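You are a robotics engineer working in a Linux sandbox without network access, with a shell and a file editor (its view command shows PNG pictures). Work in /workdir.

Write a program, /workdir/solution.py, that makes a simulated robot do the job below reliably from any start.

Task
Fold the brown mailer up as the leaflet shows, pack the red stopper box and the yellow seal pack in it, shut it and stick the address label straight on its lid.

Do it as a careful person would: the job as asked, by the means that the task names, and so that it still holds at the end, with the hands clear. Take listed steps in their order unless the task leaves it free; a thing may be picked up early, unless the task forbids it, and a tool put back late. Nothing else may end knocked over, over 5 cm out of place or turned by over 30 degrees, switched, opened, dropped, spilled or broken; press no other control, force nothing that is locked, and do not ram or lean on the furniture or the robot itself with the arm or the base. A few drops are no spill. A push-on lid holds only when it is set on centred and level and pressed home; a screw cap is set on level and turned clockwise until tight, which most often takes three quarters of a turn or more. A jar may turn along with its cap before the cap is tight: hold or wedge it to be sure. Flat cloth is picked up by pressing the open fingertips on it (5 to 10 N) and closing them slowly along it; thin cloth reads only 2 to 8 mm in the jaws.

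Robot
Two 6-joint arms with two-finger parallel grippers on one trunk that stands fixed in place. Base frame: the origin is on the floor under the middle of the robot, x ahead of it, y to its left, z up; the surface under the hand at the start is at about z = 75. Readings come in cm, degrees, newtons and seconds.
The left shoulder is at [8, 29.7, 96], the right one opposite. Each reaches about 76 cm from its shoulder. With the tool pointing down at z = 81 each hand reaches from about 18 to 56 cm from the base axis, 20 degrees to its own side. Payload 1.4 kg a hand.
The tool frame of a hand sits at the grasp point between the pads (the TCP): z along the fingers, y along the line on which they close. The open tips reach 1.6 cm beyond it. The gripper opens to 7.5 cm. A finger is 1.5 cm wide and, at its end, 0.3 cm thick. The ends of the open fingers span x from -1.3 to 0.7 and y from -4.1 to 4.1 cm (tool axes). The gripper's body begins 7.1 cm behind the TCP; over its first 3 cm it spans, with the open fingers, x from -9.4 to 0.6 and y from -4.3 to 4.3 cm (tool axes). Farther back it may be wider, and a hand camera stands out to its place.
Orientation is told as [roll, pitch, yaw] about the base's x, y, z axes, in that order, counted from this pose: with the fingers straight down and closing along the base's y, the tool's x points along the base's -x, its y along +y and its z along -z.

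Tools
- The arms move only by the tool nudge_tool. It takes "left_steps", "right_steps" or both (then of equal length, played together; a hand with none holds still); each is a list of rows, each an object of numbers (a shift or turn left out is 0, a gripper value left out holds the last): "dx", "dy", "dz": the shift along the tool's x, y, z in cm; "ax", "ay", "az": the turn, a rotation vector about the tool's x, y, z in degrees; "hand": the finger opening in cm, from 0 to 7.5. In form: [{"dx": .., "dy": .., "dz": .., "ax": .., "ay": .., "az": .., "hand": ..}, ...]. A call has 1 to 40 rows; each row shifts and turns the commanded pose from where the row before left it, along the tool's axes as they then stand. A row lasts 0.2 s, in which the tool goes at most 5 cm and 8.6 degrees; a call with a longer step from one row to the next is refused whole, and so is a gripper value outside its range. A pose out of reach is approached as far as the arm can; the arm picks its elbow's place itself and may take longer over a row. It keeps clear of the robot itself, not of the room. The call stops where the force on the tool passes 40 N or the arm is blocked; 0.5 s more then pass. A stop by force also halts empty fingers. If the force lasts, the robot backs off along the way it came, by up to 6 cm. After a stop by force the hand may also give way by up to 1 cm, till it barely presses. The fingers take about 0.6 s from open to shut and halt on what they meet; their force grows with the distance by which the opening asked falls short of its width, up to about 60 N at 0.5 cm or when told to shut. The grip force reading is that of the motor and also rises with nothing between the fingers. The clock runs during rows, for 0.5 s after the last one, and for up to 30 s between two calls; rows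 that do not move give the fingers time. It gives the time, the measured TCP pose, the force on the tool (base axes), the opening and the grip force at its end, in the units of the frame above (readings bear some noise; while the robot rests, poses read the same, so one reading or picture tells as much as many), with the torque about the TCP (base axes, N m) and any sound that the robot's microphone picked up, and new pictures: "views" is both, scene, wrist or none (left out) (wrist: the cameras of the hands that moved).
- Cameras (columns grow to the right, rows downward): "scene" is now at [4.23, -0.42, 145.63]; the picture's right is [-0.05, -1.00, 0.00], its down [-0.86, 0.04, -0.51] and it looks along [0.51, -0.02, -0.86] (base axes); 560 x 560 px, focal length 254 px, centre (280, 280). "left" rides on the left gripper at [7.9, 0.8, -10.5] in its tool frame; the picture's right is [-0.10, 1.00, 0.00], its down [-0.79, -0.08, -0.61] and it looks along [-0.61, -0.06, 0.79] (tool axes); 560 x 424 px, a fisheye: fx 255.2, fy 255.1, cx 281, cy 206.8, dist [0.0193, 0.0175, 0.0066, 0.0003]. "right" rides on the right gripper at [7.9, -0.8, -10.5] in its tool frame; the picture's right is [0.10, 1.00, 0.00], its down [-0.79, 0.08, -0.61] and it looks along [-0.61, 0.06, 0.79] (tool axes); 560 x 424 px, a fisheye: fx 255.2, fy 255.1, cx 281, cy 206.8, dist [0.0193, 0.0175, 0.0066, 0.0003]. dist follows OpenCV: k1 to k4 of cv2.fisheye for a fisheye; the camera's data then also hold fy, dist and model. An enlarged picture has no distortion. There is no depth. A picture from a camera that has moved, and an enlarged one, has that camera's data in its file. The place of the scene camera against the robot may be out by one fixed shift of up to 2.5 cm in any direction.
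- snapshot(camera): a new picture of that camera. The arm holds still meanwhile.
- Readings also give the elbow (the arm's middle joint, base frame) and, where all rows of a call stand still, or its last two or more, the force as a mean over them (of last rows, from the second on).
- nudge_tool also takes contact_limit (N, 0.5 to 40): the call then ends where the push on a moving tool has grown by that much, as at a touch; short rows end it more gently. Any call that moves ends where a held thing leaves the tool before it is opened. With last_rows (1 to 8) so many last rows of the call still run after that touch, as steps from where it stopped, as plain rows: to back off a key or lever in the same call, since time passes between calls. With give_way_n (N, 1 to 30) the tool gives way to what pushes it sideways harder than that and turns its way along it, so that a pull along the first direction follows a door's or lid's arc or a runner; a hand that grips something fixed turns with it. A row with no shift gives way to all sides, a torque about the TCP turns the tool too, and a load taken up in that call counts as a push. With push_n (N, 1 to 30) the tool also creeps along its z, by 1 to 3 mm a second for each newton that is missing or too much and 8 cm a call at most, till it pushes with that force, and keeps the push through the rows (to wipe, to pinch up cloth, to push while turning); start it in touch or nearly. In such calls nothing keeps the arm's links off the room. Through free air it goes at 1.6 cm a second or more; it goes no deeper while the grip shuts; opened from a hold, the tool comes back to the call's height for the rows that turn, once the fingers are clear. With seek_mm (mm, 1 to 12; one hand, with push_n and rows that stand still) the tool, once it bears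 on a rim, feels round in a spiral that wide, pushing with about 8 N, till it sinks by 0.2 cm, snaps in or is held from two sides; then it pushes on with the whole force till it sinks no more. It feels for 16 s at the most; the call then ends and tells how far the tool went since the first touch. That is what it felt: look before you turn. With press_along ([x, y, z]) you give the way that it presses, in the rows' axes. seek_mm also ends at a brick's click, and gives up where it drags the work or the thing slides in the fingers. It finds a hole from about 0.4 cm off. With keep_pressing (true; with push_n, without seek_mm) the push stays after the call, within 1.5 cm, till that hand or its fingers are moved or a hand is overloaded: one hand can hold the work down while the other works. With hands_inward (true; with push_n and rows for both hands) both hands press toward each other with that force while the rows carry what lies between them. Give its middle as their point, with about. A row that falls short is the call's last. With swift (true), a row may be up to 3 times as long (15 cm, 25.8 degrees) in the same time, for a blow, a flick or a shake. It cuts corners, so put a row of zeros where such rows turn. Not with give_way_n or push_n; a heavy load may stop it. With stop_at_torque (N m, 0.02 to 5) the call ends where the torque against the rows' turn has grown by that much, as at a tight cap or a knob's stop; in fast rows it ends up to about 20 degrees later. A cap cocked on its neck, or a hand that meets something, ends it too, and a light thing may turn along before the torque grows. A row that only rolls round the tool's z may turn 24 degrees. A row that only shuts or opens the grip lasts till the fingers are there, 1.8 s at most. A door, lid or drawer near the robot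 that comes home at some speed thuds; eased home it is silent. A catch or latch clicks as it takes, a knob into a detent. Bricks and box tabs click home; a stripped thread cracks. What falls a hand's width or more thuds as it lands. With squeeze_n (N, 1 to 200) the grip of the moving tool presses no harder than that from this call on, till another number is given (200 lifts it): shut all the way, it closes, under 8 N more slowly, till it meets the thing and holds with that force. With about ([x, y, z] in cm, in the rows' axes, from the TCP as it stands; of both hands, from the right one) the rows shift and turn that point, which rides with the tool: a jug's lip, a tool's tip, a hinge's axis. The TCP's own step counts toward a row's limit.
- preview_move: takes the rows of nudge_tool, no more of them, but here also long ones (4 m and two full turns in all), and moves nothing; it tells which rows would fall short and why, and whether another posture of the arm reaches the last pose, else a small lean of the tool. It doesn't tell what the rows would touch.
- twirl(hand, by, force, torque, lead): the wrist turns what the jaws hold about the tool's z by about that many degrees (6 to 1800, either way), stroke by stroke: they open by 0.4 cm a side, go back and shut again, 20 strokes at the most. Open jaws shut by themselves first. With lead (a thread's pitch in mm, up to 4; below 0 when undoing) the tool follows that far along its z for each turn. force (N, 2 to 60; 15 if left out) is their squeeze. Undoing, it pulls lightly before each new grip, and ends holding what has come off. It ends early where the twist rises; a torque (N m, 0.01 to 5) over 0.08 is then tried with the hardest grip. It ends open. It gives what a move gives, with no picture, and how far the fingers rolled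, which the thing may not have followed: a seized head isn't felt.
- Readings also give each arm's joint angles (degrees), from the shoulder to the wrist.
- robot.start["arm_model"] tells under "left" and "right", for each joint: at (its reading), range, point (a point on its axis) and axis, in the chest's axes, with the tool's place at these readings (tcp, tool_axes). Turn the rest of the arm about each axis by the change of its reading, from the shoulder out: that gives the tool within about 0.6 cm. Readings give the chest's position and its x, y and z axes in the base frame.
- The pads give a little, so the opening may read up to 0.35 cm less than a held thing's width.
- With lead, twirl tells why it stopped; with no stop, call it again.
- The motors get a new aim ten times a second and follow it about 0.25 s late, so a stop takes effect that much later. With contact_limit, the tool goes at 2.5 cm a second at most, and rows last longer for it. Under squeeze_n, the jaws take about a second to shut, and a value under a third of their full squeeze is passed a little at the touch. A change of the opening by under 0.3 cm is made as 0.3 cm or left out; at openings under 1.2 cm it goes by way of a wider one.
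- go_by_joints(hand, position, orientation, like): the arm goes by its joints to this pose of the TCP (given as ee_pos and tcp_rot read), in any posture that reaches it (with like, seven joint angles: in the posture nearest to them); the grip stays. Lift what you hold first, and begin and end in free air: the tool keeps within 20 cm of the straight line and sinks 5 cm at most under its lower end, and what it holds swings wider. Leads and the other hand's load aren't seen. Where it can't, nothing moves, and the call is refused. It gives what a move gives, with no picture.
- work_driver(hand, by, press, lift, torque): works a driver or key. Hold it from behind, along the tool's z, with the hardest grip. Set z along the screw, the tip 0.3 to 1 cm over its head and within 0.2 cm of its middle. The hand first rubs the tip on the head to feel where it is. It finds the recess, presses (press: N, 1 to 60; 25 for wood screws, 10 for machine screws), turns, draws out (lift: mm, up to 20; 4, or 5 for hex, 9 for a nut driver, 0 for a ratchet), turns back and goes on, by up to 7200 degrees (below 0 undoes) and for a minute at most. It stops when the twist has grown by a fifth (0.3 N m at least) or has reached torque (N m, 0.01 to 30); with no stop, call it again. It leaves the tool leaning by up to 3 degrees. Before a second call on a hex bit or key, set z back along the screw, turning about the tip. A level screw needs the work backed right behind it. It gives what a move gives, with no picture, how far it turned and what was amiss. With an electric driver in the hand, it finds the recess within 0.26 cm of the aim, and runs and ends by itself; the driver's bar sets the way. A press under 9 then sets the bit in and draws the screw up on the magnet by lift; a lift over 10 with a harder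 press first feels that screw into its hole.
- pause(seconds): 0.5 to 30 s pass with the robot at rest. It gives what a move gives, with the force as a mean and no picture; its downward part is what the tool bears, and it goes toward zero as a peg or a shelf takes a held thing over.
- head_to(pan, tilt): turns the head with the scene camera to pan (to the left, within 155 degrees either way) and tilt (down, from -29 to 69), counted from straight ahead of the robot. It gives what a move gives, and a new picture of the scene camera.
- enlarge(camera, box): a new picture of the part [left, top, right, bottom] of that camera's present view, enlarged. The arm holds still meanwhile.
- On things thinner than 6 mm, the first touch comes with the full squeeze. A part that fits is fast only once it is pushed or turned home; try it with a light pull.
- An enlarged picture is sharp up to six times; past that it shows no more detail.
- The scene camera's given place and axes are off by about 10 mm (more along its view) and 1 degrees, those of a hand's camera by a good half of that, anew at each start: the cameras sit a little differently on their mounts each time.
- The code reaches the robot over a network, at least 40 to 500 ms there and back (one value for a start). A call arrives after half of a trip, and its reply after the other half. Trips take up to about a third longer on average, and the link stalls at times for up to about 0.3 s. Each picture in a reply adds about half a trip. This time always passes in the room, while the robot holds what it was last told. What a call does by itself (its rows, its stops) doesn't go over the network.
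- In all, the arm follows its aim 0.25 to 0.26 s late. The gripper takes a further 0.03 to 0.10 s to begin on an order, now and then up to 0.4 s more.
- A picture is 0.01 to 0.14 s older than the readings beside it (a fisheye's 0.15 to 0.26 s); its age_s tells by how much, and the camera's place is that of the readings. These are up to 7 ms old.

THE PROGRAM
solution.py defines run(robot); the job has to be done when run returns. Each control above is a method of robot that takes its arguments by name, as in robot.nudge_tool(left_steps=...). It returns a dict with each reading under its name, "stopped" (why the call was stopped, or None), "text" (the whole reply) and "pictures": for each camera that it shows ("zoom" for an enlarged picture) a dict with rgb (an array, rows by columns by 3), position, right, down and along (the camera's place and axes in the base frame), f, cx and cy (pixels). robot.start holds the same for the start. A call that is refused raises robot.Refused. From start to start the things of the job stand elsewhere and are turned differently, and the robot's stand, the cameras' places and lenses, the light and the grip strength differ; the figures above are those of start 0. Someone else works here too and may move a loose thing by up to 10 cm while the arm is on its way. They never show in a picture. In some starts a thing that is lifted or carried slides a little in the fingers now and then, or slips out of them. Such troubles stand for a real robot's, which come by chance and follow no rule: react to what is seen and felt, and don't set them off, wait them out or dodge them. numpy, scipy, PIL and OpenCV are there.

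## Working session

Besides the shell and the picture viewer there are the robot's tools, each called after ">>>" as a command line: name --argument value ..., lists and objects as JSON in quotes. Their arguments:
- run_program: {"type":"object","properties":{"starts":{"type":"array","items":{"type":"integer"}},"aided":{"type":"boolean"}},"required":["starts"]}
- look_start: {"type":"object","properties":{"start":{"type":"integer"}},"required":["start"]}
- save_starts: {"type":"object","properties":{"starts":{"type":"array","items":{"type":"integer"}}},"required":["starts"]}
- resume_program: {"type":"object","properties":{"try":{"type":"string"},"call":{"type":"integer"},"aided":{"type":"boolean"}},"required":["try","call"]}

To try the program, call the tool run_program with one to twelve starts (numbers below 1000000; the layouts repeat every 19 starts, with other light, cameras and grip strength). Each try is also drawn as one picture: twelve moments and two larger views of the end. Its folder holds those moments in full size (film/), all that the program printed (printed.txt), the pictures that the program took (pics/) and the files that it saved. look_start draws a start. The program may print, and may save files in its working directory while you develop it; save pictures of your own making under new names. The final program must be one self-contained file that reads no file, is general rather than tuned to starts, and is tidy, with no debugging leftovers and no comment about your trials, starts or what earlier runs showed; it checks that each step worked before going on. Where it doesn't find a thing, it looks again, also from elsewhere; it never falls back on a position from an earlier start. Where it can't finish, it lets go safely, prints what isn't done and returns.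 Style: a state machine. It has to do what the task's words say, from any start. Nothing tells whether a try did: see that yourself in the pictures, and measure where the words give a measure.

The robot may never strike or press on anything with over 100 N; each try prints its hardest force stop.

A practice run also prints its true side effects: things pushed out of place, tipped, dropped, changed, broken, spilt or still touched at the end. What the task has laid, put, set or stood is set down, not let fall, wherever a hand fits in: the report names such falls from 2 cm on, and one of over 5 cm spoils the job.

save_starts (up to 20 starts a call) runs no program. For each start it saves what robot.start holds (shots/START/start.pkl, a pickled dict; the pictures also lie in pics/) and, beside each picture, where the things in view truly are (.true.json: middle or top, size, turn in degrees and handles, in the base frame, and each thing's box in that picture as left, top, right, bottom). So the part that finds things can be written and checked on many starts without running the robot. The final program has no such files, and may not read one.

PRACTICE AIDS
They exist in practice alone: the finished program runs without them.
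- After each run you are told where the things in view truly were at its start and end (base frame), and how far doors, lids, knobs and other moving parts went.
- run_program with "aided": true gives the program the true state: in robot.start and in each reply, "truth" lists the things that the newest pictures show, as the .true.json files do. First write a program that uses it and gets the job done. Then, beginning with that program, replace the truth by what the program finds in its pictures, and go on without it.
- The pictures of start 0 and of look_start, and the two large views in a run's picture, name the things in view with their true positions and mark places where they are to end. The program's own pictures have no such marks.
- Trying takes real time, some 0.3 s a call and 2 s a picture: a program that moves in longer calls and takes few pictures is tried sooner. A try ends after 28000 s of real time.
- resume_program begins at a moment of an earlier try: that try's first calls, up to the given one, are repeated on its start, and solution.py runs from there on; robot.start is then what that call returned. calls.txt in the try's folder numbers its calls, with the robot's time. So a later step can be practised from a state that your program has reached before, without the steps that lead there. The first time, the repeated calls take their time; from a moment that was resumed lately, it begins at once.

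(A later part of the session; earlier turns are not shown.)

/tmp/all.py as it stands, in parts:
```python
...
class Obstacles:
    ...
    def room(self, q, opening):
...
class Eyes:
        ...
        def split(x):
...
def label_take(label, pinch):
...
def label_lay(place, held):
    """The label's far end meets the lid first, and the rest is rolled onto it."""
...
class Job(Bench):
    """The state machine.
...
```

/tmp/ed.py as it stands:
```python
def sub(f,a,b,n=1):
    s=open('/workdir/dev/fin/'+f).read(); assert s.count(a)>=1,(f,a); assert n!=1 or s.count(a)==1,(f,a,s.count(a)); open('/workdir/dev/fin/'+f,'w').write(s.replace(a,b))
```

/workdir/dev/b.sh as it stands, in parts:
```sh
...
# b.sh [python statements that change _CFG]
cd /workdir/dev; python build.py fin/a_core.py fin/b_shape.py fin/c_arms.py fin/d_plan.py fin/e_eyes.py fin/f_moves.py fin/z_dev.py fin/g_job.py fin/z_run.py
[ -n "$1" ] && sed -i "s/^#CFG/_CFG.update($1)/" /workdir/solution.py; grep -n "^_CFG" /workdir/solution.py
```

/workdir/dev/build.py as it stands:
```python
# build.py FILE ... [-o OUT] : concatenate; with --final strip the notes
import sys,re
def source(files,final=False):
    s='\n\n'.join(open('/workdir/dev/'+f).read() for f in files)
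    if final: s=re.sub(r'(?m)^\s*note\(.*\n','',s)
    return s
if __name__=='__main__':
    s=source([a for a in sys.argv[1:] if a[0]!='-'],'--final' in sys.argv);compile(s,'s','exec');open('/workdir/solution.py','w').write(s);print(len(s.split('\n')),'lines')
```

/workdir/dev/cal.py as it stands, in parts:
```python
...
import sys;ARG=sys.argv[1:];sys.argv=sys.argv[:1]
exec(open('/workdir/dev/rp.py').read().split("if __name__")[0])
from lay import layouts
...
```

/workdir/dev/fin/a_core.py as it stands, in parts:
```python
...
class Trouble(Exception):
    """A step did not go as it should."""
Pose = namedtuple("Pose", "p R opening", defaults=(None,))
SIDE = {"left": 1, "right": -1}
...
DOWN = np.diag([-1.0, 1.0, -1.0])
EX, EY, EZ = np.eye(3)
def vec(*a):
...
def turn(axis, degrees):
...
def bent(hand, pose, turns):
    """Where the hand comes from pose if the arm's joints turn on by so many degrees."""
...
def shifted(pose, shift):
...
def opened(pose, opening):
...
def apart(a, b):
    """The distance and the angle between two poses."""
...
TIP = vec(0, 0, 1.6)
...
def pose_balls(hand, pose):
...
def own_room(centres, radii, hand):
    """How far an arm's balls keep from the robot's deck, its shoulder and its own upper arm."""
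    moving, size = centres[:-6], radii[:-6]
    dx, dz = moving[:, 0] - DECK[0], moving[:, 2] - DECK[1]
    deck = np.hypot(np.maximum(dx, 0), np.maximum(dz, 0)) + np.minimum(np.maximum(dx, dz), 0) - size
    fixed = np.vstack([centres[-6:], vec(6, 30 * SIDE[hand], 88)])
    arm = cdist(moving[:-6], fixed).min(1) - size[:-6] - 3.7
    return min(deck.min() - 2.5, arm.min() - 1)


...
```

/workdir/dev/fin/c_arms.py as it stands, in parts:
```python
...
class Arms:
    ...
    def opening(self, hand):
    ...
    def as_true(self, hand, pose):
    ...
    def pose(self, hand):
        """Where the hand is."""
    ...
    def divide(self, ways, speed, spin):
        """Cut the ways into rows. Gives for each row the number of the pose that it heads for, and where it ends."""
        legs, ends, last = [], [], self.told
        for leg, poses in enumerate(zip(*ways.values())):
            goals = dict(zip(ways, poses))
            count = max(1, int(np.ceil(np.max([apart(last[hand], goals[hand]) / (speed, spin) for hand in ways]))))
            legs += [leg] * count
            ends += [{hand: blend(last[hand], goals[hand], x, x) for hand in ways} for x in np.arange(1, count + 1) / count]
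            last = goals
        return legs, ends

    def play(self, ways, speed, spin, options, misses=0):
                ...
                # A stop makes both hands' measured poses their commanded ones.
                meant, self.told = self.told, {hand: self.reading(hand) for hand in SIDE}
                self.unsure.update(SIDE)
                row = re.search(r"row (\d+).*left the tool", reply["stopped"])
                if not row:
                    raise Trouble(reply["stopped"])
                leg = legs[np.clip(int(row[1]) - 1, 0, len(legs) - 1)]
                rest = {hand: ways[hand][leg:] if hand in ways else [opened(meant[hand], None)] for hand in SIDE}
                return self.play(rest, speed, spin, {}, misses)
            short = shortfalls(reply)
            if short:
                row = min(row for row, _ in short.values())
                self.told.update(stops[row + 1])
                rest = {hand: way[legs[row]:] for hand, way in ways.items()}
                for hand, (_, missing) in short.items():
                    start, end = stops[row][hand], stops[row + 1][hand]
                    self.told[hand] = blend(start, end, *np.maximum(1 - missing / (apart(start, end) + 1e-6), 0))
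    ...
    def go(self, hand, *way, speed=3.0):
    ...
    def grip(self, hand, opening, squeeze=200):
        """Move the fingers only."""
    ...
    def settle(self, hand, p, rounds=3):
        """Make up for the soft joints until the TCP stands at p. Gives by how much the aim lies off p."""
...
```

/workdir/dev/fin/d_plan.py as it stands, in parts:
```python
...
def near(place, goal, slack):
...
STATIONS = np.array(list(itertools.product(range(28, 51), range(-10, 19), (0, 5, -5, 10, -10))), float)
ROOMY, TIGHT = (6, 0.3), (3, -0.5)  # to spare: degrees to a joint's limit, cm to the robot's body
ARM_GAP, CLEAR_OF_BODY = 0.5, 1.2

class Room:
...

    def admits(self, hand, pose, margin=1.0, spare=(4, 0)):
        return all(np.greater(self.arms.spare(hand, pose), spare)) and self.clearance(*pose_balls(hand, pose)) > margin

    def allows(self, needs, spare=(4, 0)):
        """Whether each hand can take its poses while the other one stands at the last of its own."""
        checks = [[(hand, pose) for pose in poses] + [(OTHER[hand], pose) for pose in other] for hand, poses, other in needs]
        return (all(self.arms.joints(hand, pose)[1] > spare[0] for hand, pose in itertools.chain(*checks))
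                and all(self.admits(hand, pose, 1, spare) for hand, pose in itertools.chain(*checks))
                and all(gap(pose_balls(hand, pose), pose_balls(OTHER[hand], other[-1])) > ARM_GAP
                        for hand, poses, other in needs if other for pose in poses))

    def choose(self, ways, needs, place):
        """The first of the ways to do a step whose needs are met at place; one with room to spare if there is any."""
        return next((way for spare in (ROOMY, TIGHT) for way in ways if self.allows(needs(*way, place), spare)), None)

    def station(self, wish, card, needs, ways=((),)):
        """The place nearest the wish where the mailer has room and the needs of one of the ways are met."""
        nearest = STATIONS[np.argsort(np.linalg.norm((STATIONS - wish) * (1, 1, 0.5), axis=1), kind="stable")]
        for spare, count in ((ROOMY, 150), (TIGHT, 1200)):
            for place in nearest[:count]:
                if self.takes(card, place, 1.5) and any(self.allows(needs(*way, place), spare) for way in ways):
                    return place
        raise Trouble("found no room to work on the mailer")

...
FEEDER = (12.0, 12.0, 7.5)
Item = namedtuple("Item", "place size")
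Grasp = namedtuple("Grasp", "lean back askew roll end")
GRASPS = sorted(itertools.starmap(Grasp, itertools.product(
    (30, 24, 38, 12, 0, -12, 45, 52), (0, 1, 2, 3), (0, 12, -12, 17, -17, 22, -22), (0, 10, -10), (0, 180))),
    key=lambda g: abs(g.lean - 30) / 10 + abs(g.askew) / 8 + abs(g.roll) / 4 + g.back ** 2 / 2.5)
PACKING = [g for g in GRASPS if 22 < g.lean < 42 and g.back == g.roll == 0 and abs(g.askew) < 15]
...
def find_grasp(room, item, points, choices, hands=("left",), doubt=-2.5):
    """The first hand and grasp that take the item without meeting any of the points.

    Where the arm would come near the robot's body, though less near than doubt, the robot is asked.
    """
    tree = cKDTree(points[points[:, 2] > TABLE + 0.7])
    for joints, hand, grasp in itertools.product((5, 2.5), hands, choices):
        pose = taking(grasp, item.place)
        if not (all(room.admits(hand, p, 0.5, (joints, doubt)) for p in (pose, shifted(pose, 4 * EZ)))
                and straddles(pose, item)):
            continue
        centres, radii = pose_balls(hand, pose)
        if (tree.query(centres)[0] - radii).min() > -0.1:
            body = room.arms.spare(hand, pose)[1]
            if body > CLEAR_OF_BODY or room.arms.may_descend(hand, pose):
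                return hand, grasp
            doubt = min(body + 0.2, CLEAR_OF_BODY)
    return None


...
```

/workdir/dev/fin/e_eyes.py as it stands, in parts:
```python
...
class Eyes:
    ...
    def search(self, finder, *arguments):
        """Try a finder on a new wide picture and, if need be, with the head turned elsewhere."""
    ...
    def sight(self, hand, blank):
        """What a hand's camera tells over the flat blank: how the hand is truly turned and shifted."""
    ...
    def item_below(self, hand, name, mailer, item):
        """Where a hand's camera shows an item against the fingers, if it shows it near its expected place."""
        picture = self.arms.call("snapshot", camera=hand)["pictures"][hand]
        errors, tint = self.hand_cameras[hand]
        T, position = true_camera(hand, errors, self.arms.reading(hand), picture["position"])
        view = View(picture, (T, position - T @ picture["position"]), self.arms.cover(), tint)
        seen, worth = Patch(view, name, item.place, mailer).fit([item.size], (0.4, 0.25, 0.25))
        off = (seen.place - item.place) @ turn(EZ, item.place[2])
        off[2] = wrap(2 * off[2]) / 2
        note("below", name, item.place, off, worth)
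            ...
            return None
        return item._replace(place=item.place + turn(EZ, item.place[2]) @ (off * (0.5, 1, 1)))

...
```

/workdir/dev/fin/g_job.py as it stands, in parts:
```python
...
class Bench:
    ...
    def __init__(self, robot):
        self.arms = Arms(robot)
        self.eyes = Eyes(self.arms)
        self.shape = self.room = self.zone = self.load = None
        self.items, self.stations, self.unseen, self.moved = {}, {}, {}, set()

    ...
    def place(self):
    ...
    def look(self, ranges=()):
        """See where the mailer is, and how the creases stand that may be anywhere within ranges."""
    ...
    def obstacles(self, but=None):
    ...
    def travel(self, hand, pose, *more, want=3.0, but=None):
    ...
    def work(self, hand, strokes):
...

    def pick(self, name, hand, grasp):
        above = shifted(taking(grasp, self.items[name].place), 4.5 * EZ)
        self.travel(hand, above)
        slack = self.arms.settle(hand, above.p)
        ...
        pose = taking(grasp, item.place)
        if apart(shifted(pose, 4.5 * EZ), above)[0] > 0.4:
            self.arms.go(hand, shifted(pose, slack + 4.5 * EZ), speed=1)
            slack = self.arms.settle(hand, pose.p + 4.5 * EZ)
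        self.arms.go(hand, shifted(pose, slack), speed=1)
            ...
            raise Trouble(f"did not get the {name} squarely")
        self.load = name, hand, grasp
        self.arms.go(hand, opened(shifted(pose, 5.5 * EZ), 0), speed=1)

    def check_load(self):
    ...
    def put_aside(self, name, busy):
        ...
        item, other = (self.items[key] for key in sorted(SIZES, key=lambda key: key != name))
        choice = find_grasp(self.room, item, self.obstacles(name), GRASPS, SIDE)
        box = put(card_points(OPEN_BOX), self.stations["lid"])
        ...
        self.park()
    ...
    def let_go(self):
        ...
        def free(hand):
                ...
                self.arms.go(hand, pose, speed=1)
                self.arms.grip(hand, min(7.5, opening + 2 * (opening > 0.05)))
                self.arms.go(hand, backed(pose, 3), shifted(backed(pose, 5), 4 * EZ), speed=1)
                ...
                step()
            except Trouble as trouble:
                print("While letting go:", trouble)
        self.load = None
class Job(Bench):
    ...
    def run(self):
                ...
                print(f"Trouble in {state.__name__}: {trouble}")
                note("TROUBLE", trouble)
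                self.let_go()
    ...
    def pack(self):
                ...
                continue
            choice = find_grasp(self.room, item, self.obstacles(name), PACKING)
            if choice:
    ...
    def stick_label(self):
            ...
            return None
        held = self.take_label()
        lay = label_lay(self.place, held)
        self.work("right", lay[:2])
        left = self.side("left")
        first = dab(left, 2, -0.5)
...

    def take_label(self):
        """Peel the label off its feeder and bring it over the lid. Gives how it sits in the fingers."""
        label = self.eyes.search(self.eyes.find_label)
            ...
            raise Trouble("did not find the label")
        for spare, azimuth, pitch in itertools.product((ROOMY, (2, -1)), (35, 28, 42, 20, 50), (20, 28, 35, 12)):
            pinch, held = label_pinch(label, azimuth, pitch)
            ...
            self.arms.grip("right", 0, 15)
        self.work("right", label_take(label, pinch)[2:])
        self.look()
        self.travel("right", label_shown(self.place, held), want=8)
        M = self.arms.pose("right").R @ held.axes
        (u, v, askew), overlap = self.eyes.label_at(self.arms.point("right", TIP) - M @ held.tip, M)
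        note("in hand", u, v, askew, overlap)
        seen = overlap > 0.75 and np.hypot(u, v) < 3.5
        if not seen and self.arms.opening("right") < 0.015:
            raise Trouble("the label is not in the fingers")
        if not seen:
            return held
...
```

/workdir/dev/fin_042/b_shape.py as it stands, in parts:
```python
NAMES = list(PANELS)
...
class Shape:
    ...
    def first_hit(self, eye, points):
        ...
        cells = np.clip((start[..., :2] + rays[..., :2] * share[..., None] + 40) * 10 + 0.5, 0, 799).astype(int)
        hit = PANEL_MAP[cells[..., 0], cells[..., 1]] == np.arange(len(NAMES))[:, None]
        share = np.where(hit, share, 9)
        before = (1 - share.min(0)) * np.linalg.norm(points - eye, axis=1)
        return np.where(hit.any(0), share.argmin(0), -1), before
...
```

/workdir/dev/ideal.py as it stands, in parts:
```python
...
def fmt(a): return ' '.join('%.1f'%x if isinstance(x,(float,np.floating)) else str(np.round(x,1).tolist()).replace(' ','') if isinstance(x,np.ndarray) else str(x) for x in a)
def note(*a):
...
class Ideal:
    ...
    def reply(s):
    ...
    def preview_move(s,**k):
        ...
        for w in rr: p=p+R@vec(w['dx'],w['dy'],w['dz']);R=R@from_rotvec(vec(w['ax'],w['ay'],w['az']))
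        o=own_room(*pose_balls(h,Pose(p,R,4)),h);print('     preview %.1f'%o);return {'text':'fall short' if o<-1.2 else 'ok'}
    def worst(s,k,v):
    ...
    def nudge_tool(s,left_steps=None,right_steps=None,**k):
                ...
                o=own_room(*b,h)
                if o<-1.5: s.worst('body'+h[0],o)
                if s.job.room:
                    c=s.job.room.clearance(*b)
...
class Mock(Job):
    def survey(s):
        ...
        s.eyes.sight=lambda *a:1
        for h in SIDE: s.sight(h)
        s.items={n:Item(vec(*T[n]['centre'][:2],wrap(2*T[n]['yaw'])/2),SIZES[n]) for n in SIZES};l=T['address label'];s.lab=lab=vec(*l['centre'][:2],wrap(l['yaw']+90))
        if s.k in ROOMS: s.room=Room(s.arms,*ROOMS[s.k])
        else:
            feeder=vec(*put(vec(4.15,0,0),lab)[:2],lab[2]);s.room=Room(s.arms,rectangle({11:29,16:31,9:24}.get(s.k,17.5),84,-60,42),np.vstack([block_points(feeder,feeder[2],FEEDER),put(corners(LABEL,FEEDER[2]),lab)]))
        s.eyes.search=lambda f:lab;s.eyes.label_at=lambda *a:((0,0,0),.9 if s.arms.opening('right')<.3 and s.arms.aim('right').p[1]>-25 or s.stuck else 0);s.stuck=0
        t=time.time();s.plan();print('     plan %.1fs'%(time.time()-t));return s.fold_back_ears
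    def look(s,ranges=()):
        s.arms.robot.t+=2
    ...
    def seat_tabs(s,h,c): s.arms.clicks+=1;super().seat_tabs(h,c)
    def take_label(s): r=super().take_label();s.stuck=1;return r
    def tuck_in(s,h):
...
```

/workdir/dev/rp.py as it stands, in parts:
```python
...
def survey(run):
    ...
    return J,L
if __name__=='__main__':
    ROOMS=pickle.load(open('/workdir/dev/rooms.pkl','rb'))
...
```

```bash
cd /workdir/dev; python - <<'E'
exec(open('/tmp/ed.py').read())
sub('b_shape.py','''== np.arange(len(NAMES))[:, None]
        share = np.where''','''== np.arange(len(NAMES))[:, None]
        hit &= share > 0
        share = np.where''')
sub('a_core.py','''    """How far an arm's balls keep from the robot's deck, its shoulder and its own upper arm."""''','''    """How much nearer the robot lets an arm's balls come to its deck, its shoulder and its own upper arm."""''')
sub('a_core.py','''    return min(deck.min() - 2.5, arm.min() - 1)''','''    return min(deck[:-13].min() - 3.4, deck[-13:].min() - 2.4, arm.min() - 0.8)''')
sub('d_plan.py','''ROOMY, TIGHT = (6, 0.3), (3, -0.5)  # to spare: degrees to a joint's limit, cm to the robot's body
ARM_GAP, CLEAR_OF_BODY = 0.5, 1.2''','''SPARES = ((6, 0.5), (3, -0.2), (0, -1.2))  # roomy to tight: degrees to a joint's limit, cm to the robot's body
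ARM_GAP, CLEAR_OF_BODY = 0.5, 0.9''')
sub('d_plan.py','for spare in (ROOMY, TIGHT) for way','for spare in SPARES for way')
sub('d_plan.py','for spare, count in ((ROOMY, 150), (TIGHT, 1200)):','for spare, count in zip(SPARES, (150, 800, 1200)):')
sub('d_plan.py','def admits(self, hand, pose, margin=1.0, spare=(4, 0)):','def admits(self, hand, pose, margin=1.0, spare=(4, -0.3)):')
sub('d_plan.py','def allows(self, needs, spare=(4, 0)):','def allows(self, needs, spare=(4, -0.3)):')
sub('d_plan.py','shifted(pose, 4 * EZ)))','shifted(pose, HOVER)))')
sub('d_plan.py','Item = namedtuple','HOVER = 4.5 * EZ\nItem = namedtuple')
sub('g_job.py','(ROOMY, (2, -1))','SPARES')
sub('g_job.py','4.5 * EZ)\n        self.travel(hand, above)','HOVER)\n        self.attempts.append((self.items[name].place, grasp))\n        self.travel(hand, above)')
sub('g_job.py','''        if apart(shifted(pose, 4.5 * EZ), above)[0] > 0.4:
            self.arms.go(hand, shifted(pose, slack + 4.5 * EZ), speed=1)
            slack = self.arms.settle(hand, pose.p + 4.5 * EZ)''','''        if apart(shifted(pose, HOVER), above)[0] > 0.4:
            self.arms.go(hand, shifted(pose, slack + HOVER), speed=1)
            slack = self.arms.settle(hand, pose.p + HOVER)''')
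sub('g_job.py','''        self.load = name, hand, grasp
''','''        self.load = name, hand, grasp
        self.attempts.pop()
''')
sub('g_job.py','''    def pick(self, name, hand, grasp):''','''    def grasp_for(self, name, choices, hands):
        """A hand and a grasp for an item, but none that has failed where it lies now."""
        item = self.items[name]
        failed = [grasp for place, grasp in self.attempts if near(place[:2], item.place[:2], 1)]
        return find_grasp(self.room, item, self.obstacles(name), [g for g in choices if g not in failed], hands)

    def pick(self, name, hand, grasp):''')
sub('g_job.py','find_grasp(self.room, item, self.obstacles(name), GRASPS, SIDE)','self.grasp_for(name, GRASPS, SIDE)')
sub('g_job.py','find_grasp(self.room, item, self.obstacles(name), PACKING)','self.grasp_for(name, PACKING, ["left"])')
sub('g_job.py','''self.zone = self.load = None
        self.items, self.stations, self.unseen, self.moved = {}, {}, {}, set()''','''self.zone = self.load = self.label = None
        self.items, self.stations, self.unseen, self.attempts, self.moved = {}, {}, {}, [], set()''')
sub('e_eyes.py','(off * (0.5, 1, 1))','(off * (0.7, 1, 1))')
# near the body
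sub('c_arms.py','''            goals = dict(zip(ways, poses))
            count = max(1, int(np.ceil(np.max([apart(last[hand], goals[hand]) / (speed, spin) for hand in ways]))))
''','''            goals = dict(zip(ways, poses))
            cramped = any(own_room(*pose_balls(*goal), goal[0]) < 1.5 for goal in goals.items())
            limits = np.minimum((speed, spin), (0.8, 3.5)) if cramped else (speed, spin)
            count = max(1, int(np.ceil(np.max([apart(last[hand], goals[hand]) / limits for hand in ways]))))
''')
sub('c_arms.py','''                row = re.search(r"row (\\d+).*left the tool", reply["stopped"])
                if not row:
                    raise Trouble(reply["stopped"])
''','''                row = re.search(r"row (\\d+).*(left the tool|near the robot's body)", reply["stopped"])
                if not row or misses > 2:
                    raise Trouble(reply["stopped"])
''')
sub('c_arms.py','return self.play(rest, speed, spin, {}, misses)','return self.play(rest, min(speed, 1), spin, {}, misses + 1)')
# label kept through a trouble
sub('g_job.py','self.arms.grip(hand, min(7.5, opening + 2 * (opening > 0.05)))','''if opening > 0.015 and not (self.label and hand == "right"):
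                    self.arms.grip(hand, min(7.5, opening + 2))''')
sub('g_job.py','''        held = self.take_label()
        lay = label_lay(self.place, held)
        self.work("right", lay[:2])
''','''        self.label = self.label or self.peel_label()
        lay = label_lay(self.place, self.show_label())
        self.label = None
        self.work("right", lay[:2])
''')
sub('g_job.py','''    def take_label(self):
        """Peel the label off its feeder and bring it over the lid. Gives how it sits in the fingers."""''','''    def peel_label(self):
        """Peel the label off its feeder. Gives how it should sit in the fingers."""''')
sub('g_job.py','''        self.work("right", label_take(label, pinch)[2:])
        self.look()
''','''        self.work("right", label_take(label, pinch)[2:])
        return held

    def show_label(self):
        """Bring the label over the lid. Gives how it is seen to sit in the fingers."""
        held = self.label
        self.look()
''')
sub('g_job.py','''        if not seen and self.arms.opening("right") < 0.015:
''','''        if not seen and self.arms.opening("right") < 0.015:
            self.label = None
''')
sub('g_job.py','''            except Trouble as trouble:
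                print(f"Trouble in''','''            except (Trouble, ValueError, IndexError, TypeError, cv2.error) as trouble:
                print(f"Trouble in''')
sub('g_job.py','note("TROUBLE", trouble)','note("TROUBLE", trouble, "" if isinstance(trouble, Trouble) else __import__("traceback").format_exc())')
s=open('ideal.py').read()
s=s.replace("def take_label(s): r=super().take_label();s.stuck=1;return r","def show_label(s): r=super().show_label();s.stuck=1;return r")
s=s.replace("        for h in SIDE: s.sight(h)\n","""        for h in SIDE: s.sight(h)
        if SEED is not None:
            g=np.random.default_rng([SEED,s.k])
            for h in SIDE:
                k=np.clip(g.normal(0,1,6),-2,2)*(.3,.1,.1,3.2,1.6,2);u=Pose(vec(40,30*SIDE[h],85),turn(EY,-5)@DOWN);b=bent(h,u,k)
                s.arms.skew[h],s.arms.offset[h]=k,u.p-b.p+(u.R-b.R)@TIP
            print('     skew',fmt([s.arms.skew[h][3:] for h in SIDE]))
""")
s=s.replace("VERB=0\n","VERB=0;SEED=next((int(a[2:]) for a in sys.argv if a[:2]=='-s'),None)\n")
s=s.replace("                if o<-1.5: s.worst('body'+h[0],o)\n","                if o<-.3: s.worst('body'+h[0],o)\n                b=pose_balls(h,opened(s.job.arms.as_true(h,s.cmd[h]),s.open[h]))\n")
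s=s.replace("'fall short' if o<-1.2","'fall short' if o<-.7")
open('ideal.py','w').write(s)
E
(python ideal.py 0 1 2 3 4 5 6 7 8 9 -s1 > /tmp/o1 2>&1 & python ideal.py 10 11 12 13 14 15 16 17 18 -s1 > /tmp/o2 2>&1; wait); cat /tmp/o1 /tmp/o2 | grep -v "label grasp\|Done\|preview" | cut -c1-330
```

```text
== layout 0
     skew [-4.2,1.4,0.9] [0.9,0.0,1.1]
     stations [35.0,2.0,0.0] [43.0,5.0,0.0] [36.0,1.0,5.0] [43.0,6.0,0.0] [37.0,1.0,5.0] [43.0,8.0,0.0]
     plan 1.2s
     scoop left ('left', 35)
     t 823 calls 244 cpu 23 Jr shut_lid/crease_tuck 1.2; fixedr stick_label/peel_label/grip 0.2; fixedr stick_label/peel_label 0.5
== layout 1
     skew [0.7,0.9,0.5] [-1.7,0.5,1.5]
     stations [35.0,2.0,0.0] [42.0,3.0,0.0] [37.0,0.0,0.0] [43.0,7.0,0.0] [40.0,0.0,0.0] [43.0,7.0,0.0]
     plan 0.7s
     shove (('back', 1), ('front', -1)) [35.0,2.0,0.0]
     scoop right ('right', 25)
     t 855 calls 252 cpu 21 fixedr stick_label/peel_label 0.1; fixedr stick_label/peel_label/grip -0.3
== layout 2
     skew [-0.6,1.8,-1.3] [-4.5,-0.1,2.5]
     stations [35.0,2.0,0.0] [43.0,2.0,0.0] [36.0,1.0,0.0] [43.0,7.0,0.0] [39.0,1.0,0.0] [43.0,9.0,5.0]
     plan 1.7s
     aside yellow seal pack ('left', Grasp(lean=30, back=0, askew=0, roll=0, end=0)) [39.1,32.8,-15.0] [35.5,36.5,12.4]
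     scoop right ('right', 25)
     aside red stopper box ('left', Grasp(lean=0, back=0, askew=0, roll=0, end=0)) [23.8,29.3,-47.0] [29.5,27.5,-46.1]
     t 894 calls 274 cpu 23 Jl shut_lid/fold_wings/leave_wing 1.5; fixedr stick_label/peel_label/grip 0.3; fixedr stick_label/peel_label 0.5
== layout 3
     skew [-1.5,1.3,4.0] [1.5,-0.3,-2.4]
     stations [35.0,2.0,0.0] [43.0,2.0,0.0] [35.0,-1.0,0.0] [43.0,7.0,5.0] [38.0,-1.0,0.0] [43.0,7.0,5.0]
     plan 3.0s
     shove (('front', 1), ('back', -1)) [35.0,2.0,0.0]
     aside red stopper box ('left', Grasp(lean=30, back=0, askew=0, roll=0, end=0)) [55.6,21.3,11.0] [61.0,26.0,-24.2]
     scoop right ('right', 25)
     t 881 calls 262 cpu 24 Jl park/travel 0.9; fixedr stick_label/peel_label 0.2; fixedr stick_label/peel_label/grip -0.1
== layout 4
     skew [-1.7,1.6,4.0] [6.4,-0.4,-1.0]
     stations [34.0,2.0,0.0] [43.0,2.0,0.0] [37.0,1.0,5.0] [44.0,7.0,5.0] [40.0,1.0,5.0] [44.0,7.0,5.0]
     plan 3.9s
     scoop left ('left', 25)
     t 853 calls 253 cpu 25 Jr shut_lid/crease_tuck 1.4; fixedr stick_label/peel_label 0.1; fixedr stick_label/peel_label/grip -0.2
== layout 5
     skew [0.4,-0.7,1.1] [-6.4,2.4,1.9]
     stations [35.0,2.0,0.0] [43.0,2.0,0.0] [37.0,0.0,0.0] [43.0,7.0,0.0] [40.0,0.0,0.0] [43.0,7.0,0.0]
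     plan 0.7s
     aside yellow seal pack ('left', Grasp(lean=30, back=0, askew=0, roll=0, end=0)) [35.5,28.3,17.0] [50.5,33.5,-35.5]
     aside red stopper box ('left', Grasp(lean=30, back=0, askew=0, roll=0, end=0)) [47.2,12.9,-14.0] [61.0,24.5,-5.7]
     scoop right ('right', 25)
     t 853 calls 264 cpu 22 Jr park/travel 1.6; Jr raise_front_wall/park/travel 1.6; Jr roll_left_side/raise_back_wall/take 1.8; fixedr stick_label/peel_label/grip 0.2; fixedr stick_label/peel_label 0.4; Jr stick_label/park/travel 1.6
== layout 6
     skew [1.5,1.4,-0.4] [0.3,-0.9,-0.7]
     stations [31.0,4.0,-5.0] [41.0,6.0,0.0] [38.0,2.0,5.0] [43.0,7.0,5.0] [39.0,3.0,5.0] [41.0,6.0,0.0]
     plan 21.4s
     aside yellow seal pack ('left', Grasp(lean=30, back=0, askew=0, roll=0, end=0)) [52.5,33.0,44.0] [53.5,33.5,-35.8]
     aside red stopper box ('left', Grasp(lean=30, back=0, askew=-12, roll=-10, end=0)) [20.7,21.5,-82.0] [26.5,38.0,61.3]
     scoop left ('left', 25)
     t 916 calls 282 cpu 43 bodyl fold_back_ears/clear/put_aside -1.3; bodyl raise_front_wall/start_front_wall -0.4; card raise_front_wall/start_front_wall 0.7; card raise_front_wall 0.7; card fold_front_ears 0.7; card fold_front_ears/haul_by_ear/haul 0.7; fixedr roll_right_side/roll_side 0.6; fixedr stick_label/peel_label 0.3; 
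== layout 7
     skew [-4.3,3.2,-0.3] [4.8,2.3,1.6]
     stations [35.0,2.0,0.0] [43.0,2.0,0.0] [34.0,-1.0,0.0] [44.0,7.0,0.0] [37.0,-1.0,0.0] [44.0,7.0,0.0]
     plan 1.5s
     aside red stopper box ('left', Grasp(lean=30, back=0, askew=0, roll=0, end=0)) [31.4,26.4,-50.0] [49.0,33.5,4.7]
     scoop left ('left', 25)
     aside yellow seal pack None [64.3,23.8,73.0] None
Trouble in pack: found no way to take the yellow seal pack
     TROUBLE found no way to take the yellow seal pack 
     aside yellow seal pack None [64.3,23.8,73.0] None
Trouble in pack: found no way to take the yellow seal pack
     TROUBLE found no way to take the yellow seal pack 
     aside yellow seal pack None [64.3,23.8,73.0] None
Trouble in pack: found no way to take the yellow seal pack
     TROUBLE found no way to take the yellow seal pack 
     aside yellow seal pack None [64.3,23.8,73.0] None
Trouble in pack: found no way to take the yellow seal pack
     TROUBLE found no way to take the yellow seal pack 
     aside yellow seal pack None [64.3,23.8,73.0] None
Trouble in pack: found no way to take the yellow seal pack
     TROUBLE found no way to take the yellow seal pack 
     aside yellow seal pack None [64.3,23.8,73.0] None
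Trouble in pack: found no way to take the yellow seal pack
     TROUBLE found no way to take the yellow seal pack 
     aside yellow seal pack None [64.3,23.8,73.0] None
Trouble in pack: found no way to take the yellow seal pack
     TROUBLE found no way to take the yellow seal pack 
     aside yellow seal pack None [64.3,23.8,73.0] None
Trouble in pack: found no way to take the yellow seal pack
     TROUBLE found no way to take the yellow seal pack 
     aside yellow seal pack None [64.3,23.8,73.0] None
Trouble in pack: found no way to take the yellow seal pack
     TROUBLE found no way to take the yellow seal pack 
     aside yellow seal pack None [64.3,23.8,73.0] None
Trouble in pack: found no way to take the yellow seal pack
     TROUBLE found no way to take the yellow seal pack 
Not done: packing; shutting the lid; the label
     t 591 calls 158 cpu 28 
== layout 8
     skew [-4.5,-3.2,-0.8] [2.1,-0.7,3.0]
     stations [35.0,2.0,0.0] [43.0,2.0,0.0] [36.0,3.0,5.0] [43.0,7.0,0.0] [39.0,3.0,5.0] [43.0,8.0,0.0]
     plan 1.3s
     shove (('back', 1), ('front', -1)) [35.0,2.0,0.0]
     aside red stopper box ('left', Grasp(lean=30, back=0, askew=0, roll=0, end=0)) [46.4,30.1,-48.0] [50.5,33.5,-15.5]
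     scoop right ('right', 35)
     t 876 calls 262 cpu 22 Jr shut_lid/crease_tuck 0.4; Jr shut_lid/crease_tuck/travel 1.7; fixedr stick_label/peel_label -0.3; fixedr stick_label/peel_label/grip -0.2
== layout 9
     skew [2.3,0.2,1.5] [2.0,-0.2,-0.8]
     stations [35.0,2.0,0.0] [43.0,2.0,0.0] [37.0,0.0,0.0] [43.0,7.0,5.0] [40.0,0.0,0.0] [43.0,7.0,5.0]
     plan 2.3s
     aside red stopper box ('left', Grasp(lean=30, back=0, askew=0, roll=0, end=0)) [49.5,30.2,-14.0] [50.5,33.5,-35.5]
     scoop right ('right', 25)
     aside yellow seal pack ('left', Grasp(lean=45, back=1, askew=0, roll=0, end=0)) [71.4,25.8,-42.0] [67.0,26.0,-3.8]
     t 872 calls 264 cpu 22 fixedr stick_label/peel_label 0.1; fixedr stick_label/peel_label/grip -0.1
== layout 10
     skew [-4.0,0.1,-0.6] [1.7,1.4,0.9]
     stations [35.0,2.0,0.0] [43.0,2.0,0.0] [34.0,0.0,0.0] [43.0,6.0,0.0] [37.0,0.0,0.0] [43.0,6.0,0.0]
     plan 1.4s
     aside yellow seal pack ('left', Grasp(lean=30, back=0, askew=0, roll=0, end=0)) [43.4,25.2,5.0] [62.5,24.5,-5.6]
     aside red stopper box ('left', Grasp(lean=30, back=0, askew=0, roll=0, end=0)) [47.5,13.5,-29.0] [52.0,29.0,-41.2]
     scoop right ('right', 25)
     t 889 calls 273 cpu 23 bodyr shut_lid/fold_wings/lower_lid -0.6; Jr shut_lid/crease_tuck 1.5; fixedr stick_label/peel_label 0.0; fixedr stick_label/peel_label/grip -0.2
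== layout 11
     skew [1.3,0.9,0.0] [0.9,-2.4,1.8]
     stations [35.0,2.0,0.0] [43.0,4.0,0.0] [36.0,1.0,0.0] [43.0,7.0,0.0] [39.0,3.0,0.0] [43.0,10.0,0.0]
     plan 1.6s
     aside yellow seal pack ('left', Grasp(lean=30, back=0, askew=0, roll=0, end=0)) [51.8,33.5,13.0] [53.5,35.0,-34.0]
     scoop left ('left', 35)
     aside red stopper box ('left', Grasp(lean=45, back=0, askew=-12, roll=0, end=0)) [69.1,27.0,55.0] [67.0,27.5,-2.3]
     t 899 calls 273 cpu 23 Jr shut_lid/crease_tuck 1.4; fixedr stick_label/peel_label 0.1; fixedr stick_label/peel_label/grip -0.3
== layout 12
     skew [-3.5,-2.0,-1.5] [0.7,-0.9,2.0]
     stations [35.0,2.0,0.0] [43.0,2.0,0.0] [37.0,3.0,5.0] [43.0,7.0,0.0] [40.0,3.0,5.0] [42.0,7.0,0.0]
     plan 1.5s
     shove (('wing', -1), ('wing', 1)) [43.4,-0.1,-112.7]
     aside yellow seal pack ('left', Grasp(lean=38, back=0, askew=17, roll=0, end=0)) [62.0,17.2,-81.0] [64.0,26.0,-23.9]
     aside red stopper box ('left', Grasp(lean=30, back=0, askew=0, roll=0, end=0)) [39.8,24.2,-13.0] [49.0,30.5,-19.3]
     shove (('front', 1), ('tuck', -1)) [42.6,1.1,-100.7]
     shove (('front', -1), ('back', 1)) [37.1,5.4,-97.6]
     shove (('front', 1), ('tuck', -1)) [35.0,2.0,0.0]
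     scoop right ('right', 25)
     t 1006 calls 296 cpu 35 bodyr shut_lid/fold_wings/lower_lid -0.5; Jr shut_lid/crease_tuck 0.5; Jr shut_lid/crease_tuck/travel 1.8; fixedr stick_label/peel_label 0.3; fixedr stick_label/peel_label/grip 0.1
== layout 13
     skew [3.1,-1.1,2.6] [1.3,-2.9,2.2]
     stations [30.0,4.0,-10.0] [41.0,9.0,0.0] [37.0,3.0,5.0] [43.0,7.0,0.0] [37.0,3.0,5.0] [41.0,7.0,-5.0]
     plan 36.2s
     aside red stopper box ('left', Grasp(lean=30, back=0, askew=0, roll=0, end=0)) [43.3,37.6,-1.0] [43.0,41.0,-3.4]
     scoop left ('left', 35)
     t 889 calls 272 cpu 57 bodyl raise_front_wall/start_front_wall -0.4; Jr shut_lid/crease_tuck 1.1; Jr shut_lid/crease_tuck/travel 1.5; fixedr stick_label/peel_label 0.2; fixedr stick_label/peel_label/grip -0.1
== layout 14
     skew [3.3,-0.2,-1.0] [6.4,2.7,3.2]
     stations [33.0,2.0,-5.0] [42.0,2.0,0.0] [37.0,0.0,0.0] [44.0,6.0,0.0] [40.0,0.0,0.0] [43.0,6.0,0.0]
     plan 7.3s
     aside yellow seal pack ('left', Grasp(lean=30, back=0, askew=0, roll=0, end=0)) [49.7,22.2,-68.0] [58.0,24.5,-6.0]
     aside red stopper box ('left', Grasp(lean=30, back=0, askew=0, roll=0, end=0)) [35.9,31.1,-17.0] [34.0,35.0,30.1]
     scoop left ('left', 25)
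     t 860 calls 258 cpu 29 bodyr shut_lid/fold_wings/lower_lid -2.1; Jr shut_lid/crease_tuck -1.5; Jr shut_lid/crease_tuck/travel 0.5; fixedr stick_label/peel_label/grip 0.2; fixedr stick_label/peel_label 0.3
== layout 15
     skew [5.6,-1.0,0.8] [1.2,0.0,2.0]
     stations [35.0,4.0,5.0] [40.0,8.0,10.0] [36.0,3.0,5.0] [43.0,7.0,0.0] [37.0,6.0,0.0] [43.0,15.0,0.0]
     plan 17.6s
     shove (('back', 1), ('front', -1)) [35.0,4.0,5.0]
     aside yellow seal pack ('left', Grasp(lean=30, back=0, askew=0, roll=0, end=0)) [50.8,46.7,-82.0] [49.0,47.0,21.6]
     scoop right ('right', 25)
     t 918 calls 271 cpu 39 bodyr raise_front_wall/start_front_wall -1.5; bodyl pack/put_in/pick -0.5; bodyl shut_lid/fold_wings/leave_wing -0.5; Jl shut_lid/fold_wings/leave_wing 1.0; Jr shut_lid/crease_tuck 1.3; fixedr stick_label/peel_label 0.2; fixedr stick_label/peel_label/grip -0.1
== layout 16
     skew [-2.1,0.9,-0.7] [3.6,1.7,-1.0]
     stations [35.0,2.0,0.0] [43.0,2.0,0.0] [35.0,-1.0,0.0] [43.0,7.0,5.0] [38.0,-1.0,0.0] [43.0,8.0,5.0]
     plan 2.6s
     shove (('wing', 1), ('wing', -1)) [35.0,2.0,0.0]
     scoop left ('left', 25)
     t 859 calls 252 cpu 21 bodyr shut_lid/fold_wings/lower_lid -0.4; Jr shut_lid/crease_tuck 1.6; fixedr stick_label/peel_label 0.3; fixedr stick_label/peel_label/grip 0.2
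== layout 17
     skew [-2.3,0.6,-0.2] [-3.6,2.9,0.4]
     stations [35.0,2.0,0.0] [43.0,2.0,0.0] [36.0,1.0,0.0] [43.0,7.0,0.0] [39.0,1.0,0.0] [43.0,7.0,0.0]
     plan 0.9s
     aside yellow seal pack None [75.7,12.2,-44.0] None
     aside red stopper box ('left', Grasp(lean=30, back=0, askew=0, roll=0, end=0)) [53.2,23.1,5.0] [58.0,24.5,-6.0]
     aside yellow seal pack None [75.7,12.2,-44.0] None
     aside yellow seal pack None [75.7,12.2,-44.0] None
     aside yellow seal pack None [75.7,12.2,-44.0] None
     scoop right ('right', 25)
     aside yellow seal pack None [75.7,12.2,-44.0] None
     aside yellow seal pack None [75.7,12.2,-44.0] None
     aside yellow seal pack None [75.7,12.2,-44.0] None
     aside yellow seal pack None [75.7,12.2,-44.0] None
Trouble in pack: found no way to take the yellow seal pack
     TROUBLE found no way to take the yellow seal pack 
     aside yellow seal pack None [75.7,12.2,-44.0] None
Trouble in pack: found no way to take the yellow seal pack
     TROUBLE found no way to take the yellow seal pack 
     aside yellow seal pack None [75.7,12.2,-44.0] None
Trouble in pack: found no way to take the yellow seal pack
     TROUBLE found no way to take the yellow seal pack 
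     aside yellow seal pack None [75.7,12.2,-44.0] None
Trouble in pack: found no way to take the yellow seal pack
     TROUBLE found no way to take the yellow seal pack 
     aside yellow seal pack None [75.7,12.2,-44.0] None
Trouble in pack: found no way to take the yellow seal pack
     TROUBLE found no way to take the yellow seal pack 
     aside yellow seal pack None [75.7,12.2,-44.0] None
Trouble in pack: found no way to take the yellow seal pack
     TROUBLE found no way to take the yellow seal pack 
     aside yellow seal pack None [75.7,12.2,-44.0] None
Trouble in pack: found no way to take the yellow seal pack
     TROUBLE found no way to take the yellow seal pack 
     aside yellow seal pack None [75.7,12.2,-44.0] None
Trouble in pack: found no way to take the yellow seal pack
     TROUBLE found no way to take the yellow seal pack 
     aside yellow seal pack None [75.7,12.2,-44.0] None
Trouble in pack: found no way to take the yellow seal pack
     TROUBLE found no way to take the yellow seal pack 
     aside yellow seal pack None [75.7,12.2,-44.0] None
Trouble in pack: found no way to take the yellow seal pack
     TROUBLE found no way to take the yellow seal pack 
Not done: packing; shutting the lid; the label
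     t 614 calls 167 cpu 35 
== layout 18
     skew [2.0,-1.0,-2.5] [-4.5,0.9,-3.6]
     stations [35.0,2.0,0.0] [43.0,2.0,0.0] [37.0,1.0,0.0] [43.0,7.0,5.0] [40.0,1.0,0.0] [43.0,7.0,5.0]
     plan 2.2s
     shove (('back', 1), ('front', -1)) [35.0,2.0,0.0]
     aside yellow seal pack ('left', Grasp(lean=30, back=0, askew=0, roll=0, end=0)) [47.1,26.1,-67.0] [53.5,32.0,-17.6]
     aside red stopper box ('left', Grasp(lean=30, back=0, askew=0, roll=0, end=0)) [58.0,17.6,12.0] [65.5,24.5,-5.3]
     scoop right ('right', 25)
     t 893 calls 272 cpu 21 fixedr stick_label/peel_label 0.1; fixedr stick_label/peel_label/grip -0.2
```

```bash
cd /workdir/dev; ls ../runs | grep -E "^0(3[5-9]|4[0-4])" | awk -F'start' '{printf "%s(%d) ", $0, $2%19}'; echo; grep -h "aside" ../runs/042_start3{87,89,91,97}/log.txt | cut -c1-150; grep -A12 "^291 below" ../runs/042_start391/log.txt | cut -c1-200;  grep -A9 "^32 below" ../runs/042_start397/log.txt | cut -c1-200
```

```text
035_start28(9) 035_start9(9) 036_start6(6) 037_start6(6) 038_start16(16) 039_start1(1) 039_start11(11) 039_start12(12) 039_start14(14) 039_start15(15) 039_start17(17) 039_start2(2) 039_start3(3) 039_start6(6) 039_start7(7) 039_start8(8) 039_start9(9) 040_start19(0) 040_start20(1) 040_start21(2) 040_start23(4) 040_start24(5) 040_start25(6) 040_start27(8) 040_start29(10) 040_start31(12) 040_start32(13) 040_start34(15) 040_start36(17) 041_start9(9) 042_start381(1) 042_start382(2) 042_start384(4) 042_start386(6) 042_start387(7) 042_start389(9) 042_start390(10) 042_start391(11) 042_start392(12) 042_start393(13) 042_start395(15) 042_start397(17) 043_start381(1) 043_start382(2) 043_start384(4) 043_start390(10) 043_start391(11) 043_start397(17) 044_start381(1) 044_start384(4) 044_start390(10) 044_start391(11) 044_start392(12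) 
30 aside red stopper box ('left', Grasp(lean=30, back=0, askew=0, roll=0, end=0)) [31.2,26.2,-50.0] [50.5,33.5,4.5]
116 aside yellow seal pack ('left', Grasp(lean=45, back=3, askew=-22, roll=0, end=0)) [63.9,23.9,74.1] [64.0,24.5,14.6]
29 aside red stopper box ('left', Grasp(lean=30, back=0, askew=0, roll=0, end=0)) [49.5,29.8,-13.4] [52.0,33.5,4.4]
232 aside yellow seal pack ('left', Grasp(lean=52, back=0, askew=0, roll=0, end=0)) [71.4,25.5,-42.5] [67.0,26.0,-3.8]
29 aside yellow seal pack ('left', Grasp(lean=30, back=0, askew=0, roll=0, end=0)) [51.2,32.9,14.1] [50.5,35.0,-33.6]
277 aside red stopper box ('left', Grasp(lean=45, back=0, askew=-12, roll=0, end=0)) [68.6,26.7,57.5] [67.0,26.0,-3.8]
286 aside red stopper box ('left', Grasp(lean=45, back=0, askew=-12, roll=0, end=0)) [68.6,26.7,57.5] [67.0,26.0,-3.8]
29 aside yellow seal pack ('left', Grasp(lean=52, back=3, askew=17, roll=0, end=0)) [75.7,12.1,-43.4] [67.0,27.5,-2.3]
45 aside red stopper box ('left', Grasp(lean=30, back=0, askew=0, roll=0, end=0)) [52.9,22.9,2.5] [53.5,32.0,-17.6]
291 below red stopper box [68.6,26.7,57.5] [0.7,5.4,5.6] -0.47
292    . l t599 tip [68.7,26.3,76.4] F [0.0,-1.0,3.5] o 7.45
293    . l t600 tip [68.7,26.3,76.4] F [-3.4,0.6,2.7] o 7.45
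294    . l t602 tip [68.9,26.4,76.4] F [-8.9,2.4,3.1] o 5.47
295    . l t604 tip [68.6,26.4,81.0] F [0.5,-0.2,-0.6] o 5.47
295 route left 3 0
296    . l t608 tip [66.8,25.6,80.8] F [-1.8,0.5,-2.2] o 5.47
297    . l t609 tip [67.1,25.6,81.5] F [-2.1,-0.2,-1.3] o 5.47
298    . l t611 tip [67.3,25.6,77.7] F [0.1,0.6,0.8] o 5.47
299    . l t612 tip [67.4,25.6,77.0] F [0.2,0.2,1.2] o 5.47
300    . l t613 tip [67.7,25.7,76.9] F [-1.5,-0.8,4.2] o 5.47
301    . l t614 tip [67.7,25.5,76.9] F [0.2,0.3,1.3] o 7.45
302    . l t616 tip [66.7,25.6,80.5] F [0.8,-0.4,-1.7] o 7.45
32 below yellow seal pack [75.7,12.1,-43.4] [-0.1,-0.1,3.4] 0.82
33    . l t82 tip [73.4,13.9,76.3] F [0.9,-0.1,0.9] o 7.48
34    . l t84 tip [73.2,14.2,75.5] F [6.9,-0.6,-0.9] o 7.48
35    . l t86 tip [73.2,14.1,75.3] F [-3.3,0.6,1.3] o 5.43
36    . l t88 tip [72.9,14.2,80.3] F [0.2,-0.1,-0.7] o 5.43
36 route left 4 0
37    . l t92 tip [63.5,27.5,80.9] F [-4.2,0.5,-0.1] o 5.43
38    . l t93 tip [64.1,27.6,81.3] F [-1.2,0.1,-0.4] o 5.43
39    . l t95 tip [64.1,27.8,76.4] F [-1.8,0.4,0.3] o 5.43
40    . l t96 tip [64.3,27.7,76.1] F [0.9,-0.1,0.3] o 5.43
```

```bash
cd /workdir/dev; cat > sk.py <<'E'
"""calibrations of logged surveys -> /tmp/sk_*.pkl"""
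import sys;ARG=sys.argv[1:];sys.argv=sys.argv[:1]
exec(open('/workdir/dev/rp.py').read().split("if __name__")[0])
SHOW=()
Job.plan=lambda s:None
CAL={}
for run in ARG:
    try: J,L=survey(run)
    except Exception as e: print(run,repr(e));continue
    A=J.arms;k=int(run.split('start')[1])%19;print(run,k,fmt([A.skew[h] for h in SIDE]),J.room is not None,flush=True)
    if A.skew['left'].any(): CAL[k]=(A.skew,A.offset,J.room and (J.room.outline,J.room.fixed))
pickle.dump(CAL,open('/tmp/sk_%s.pkl'%ARG[0],'wb'))
E
rm -f /tmp/sk_*; (python sk.py 040_start19 040_start20 040_start21 039_start3 040_start23 040_start24 040_start25 040_start27 039_start14 038_start16 040_start36 039_start7 042_start381 042_start382 > /tmp/o1 2>&1 & python sk.py 042_start384 042_start386 042_start387 042_start389 042_start390 042_start391 042_start392 042_start393 042_start395 042_start397 > /tmp/o2 2>&1; wait); cat /tmp/o1 /tmp/o2 | grep -v upscaled
```

```text
040_start19 0 [-0.2,-0.0,-0.0,-1.1,-0.5,-0.1] [0.0,-0.0,0.0,-0.3,0.7,0.4] True
     TROUBLE did not find the yellow seal pack
040_start20 1 [0.3,-0.0,0.1,3.7,1.4,0.0] [-0.3,-0.0,0.0,0.8,-0.6,0.8] False
040_start21 2 [-0.3,-0.0,0.0,2.7,-0.7,-1.1] [-0.0,-0.0,0.0,-1.4,0.5,-0.8] True
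039_start3 3 [0.3,-0.0,0.0,-1.4,0.3,2.7] [-0.2,-0.0,0.0,-1.1,-0.7,2.5] True
040_start23 4 [-0.4,-0.0,-0.1,-6.3,0.5,1.0] [-0.6,-0.0,0.1,3.5,-1.2,2.9] True
040_start24 5 [-0.2,-0.0,0.0,-1.0,1.1,1.2] [0.0,-0.1,0.0,-3.2,2.0,0.0] True
040_start25 6 [0.1,-0.0,0.0,0.6,0.4,0.6] [-0.4,-0.0,-0.0,-2.8,0.1,-1.5] True
040_start27 8 [0.6,-0.0,0.1,-0.5,3.6,0.7] [-0.3,-0.0,0.0,-1.5,-1.9,-0.4] True
039_start14 14 [-0.5,-0.0,-0.0,0.8,-1.7,1.5] [0.1,-0.0,0.0,0.2,1.4,-1.9] True
038_start16 16 [-0.2,-0.0,-0.0,-1.3,-0.3,2.4] [-0.1,-0.0,-0.0,-2.9,1.1,2.3] True
040_start36 17 [0.2,-0.0,-0.0,-1.7,1.3,-0.6] [-0.5,-0.0,-0.0,-1.0,-1.1,1.3] True
039_start7 7 [-0.2,-0.0,0.0,-3.3,0.9,1.1] [0.4,-0.0,0.0,-0.9,2.5,-1.7] True
042_start381 1 [0.5,-0.0,0.0,4.0,1.4,0.0] [-0.3,-0.0,0.0,0.9,-0.9,0.5] True
042_start382 2 [-0.2,-0.0,0.0,2.6,-0.7,-1.1] [0.1,-0.0,0.0,-1.6,0.8,-0.8] True
042_start384 4 [-0.6,-0.0,-0.0,-6.5,0.5,1.1] [-0.2,-0.0,0.0,3.5,-1.1,2.0] True
042_start386 6 [-0.0,-0.0,0.0,0.7,0.5,1.6] [-0.0,-0.0,-0.0,-2.8,0.1,-1.4] True
042_start387 7 [-0.2,-0.0,0.0,-3.3,1.1,0.9] [0.3,-0.0,0.0,-0.8,2.4,-1.8] True
042_start389 9 [0.3,-0.0,0.0,0.6,-0.2,-3.5] [-0.2,-0.0,0.0,-2.2,-0.3,0.3] True
042_start390 10 [-0.1,-0.0,-0.0,-1.6,-1.7,3.2] [0.3,-0.0,0.0,0.8,0.9,-3.6] True
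042_start391 11 [-0.1,-0.0,0.1,3.3,0.7,2.5] [-0.3,-0.0,0.1,-0.3,2.4,1.2] True
042_start392 12 [0.3,0.0,0.1,2.8,-0.1,1.7] [-0.1,-0.0,-0.0,-3.5,0.5,1.0] True
042_start393 13 [0.3,-0.0,0.0,0.6,2.0,-0.9] [-0.2,-0.0,0.1,1.2,-1.1,2.4] True
042_start395 15 [0.1,-0.0,0.0,-0.4,0.2,-2.2] [0.1,-0.0,0.1,1.6,1.5,-1.5] True
042_start397 17 [0.2,-0.0,-0.0,-1.6,1.5,-0.4] [-0.6,-0.0,-0.0,-1.2,-1.2,1.7] True
```

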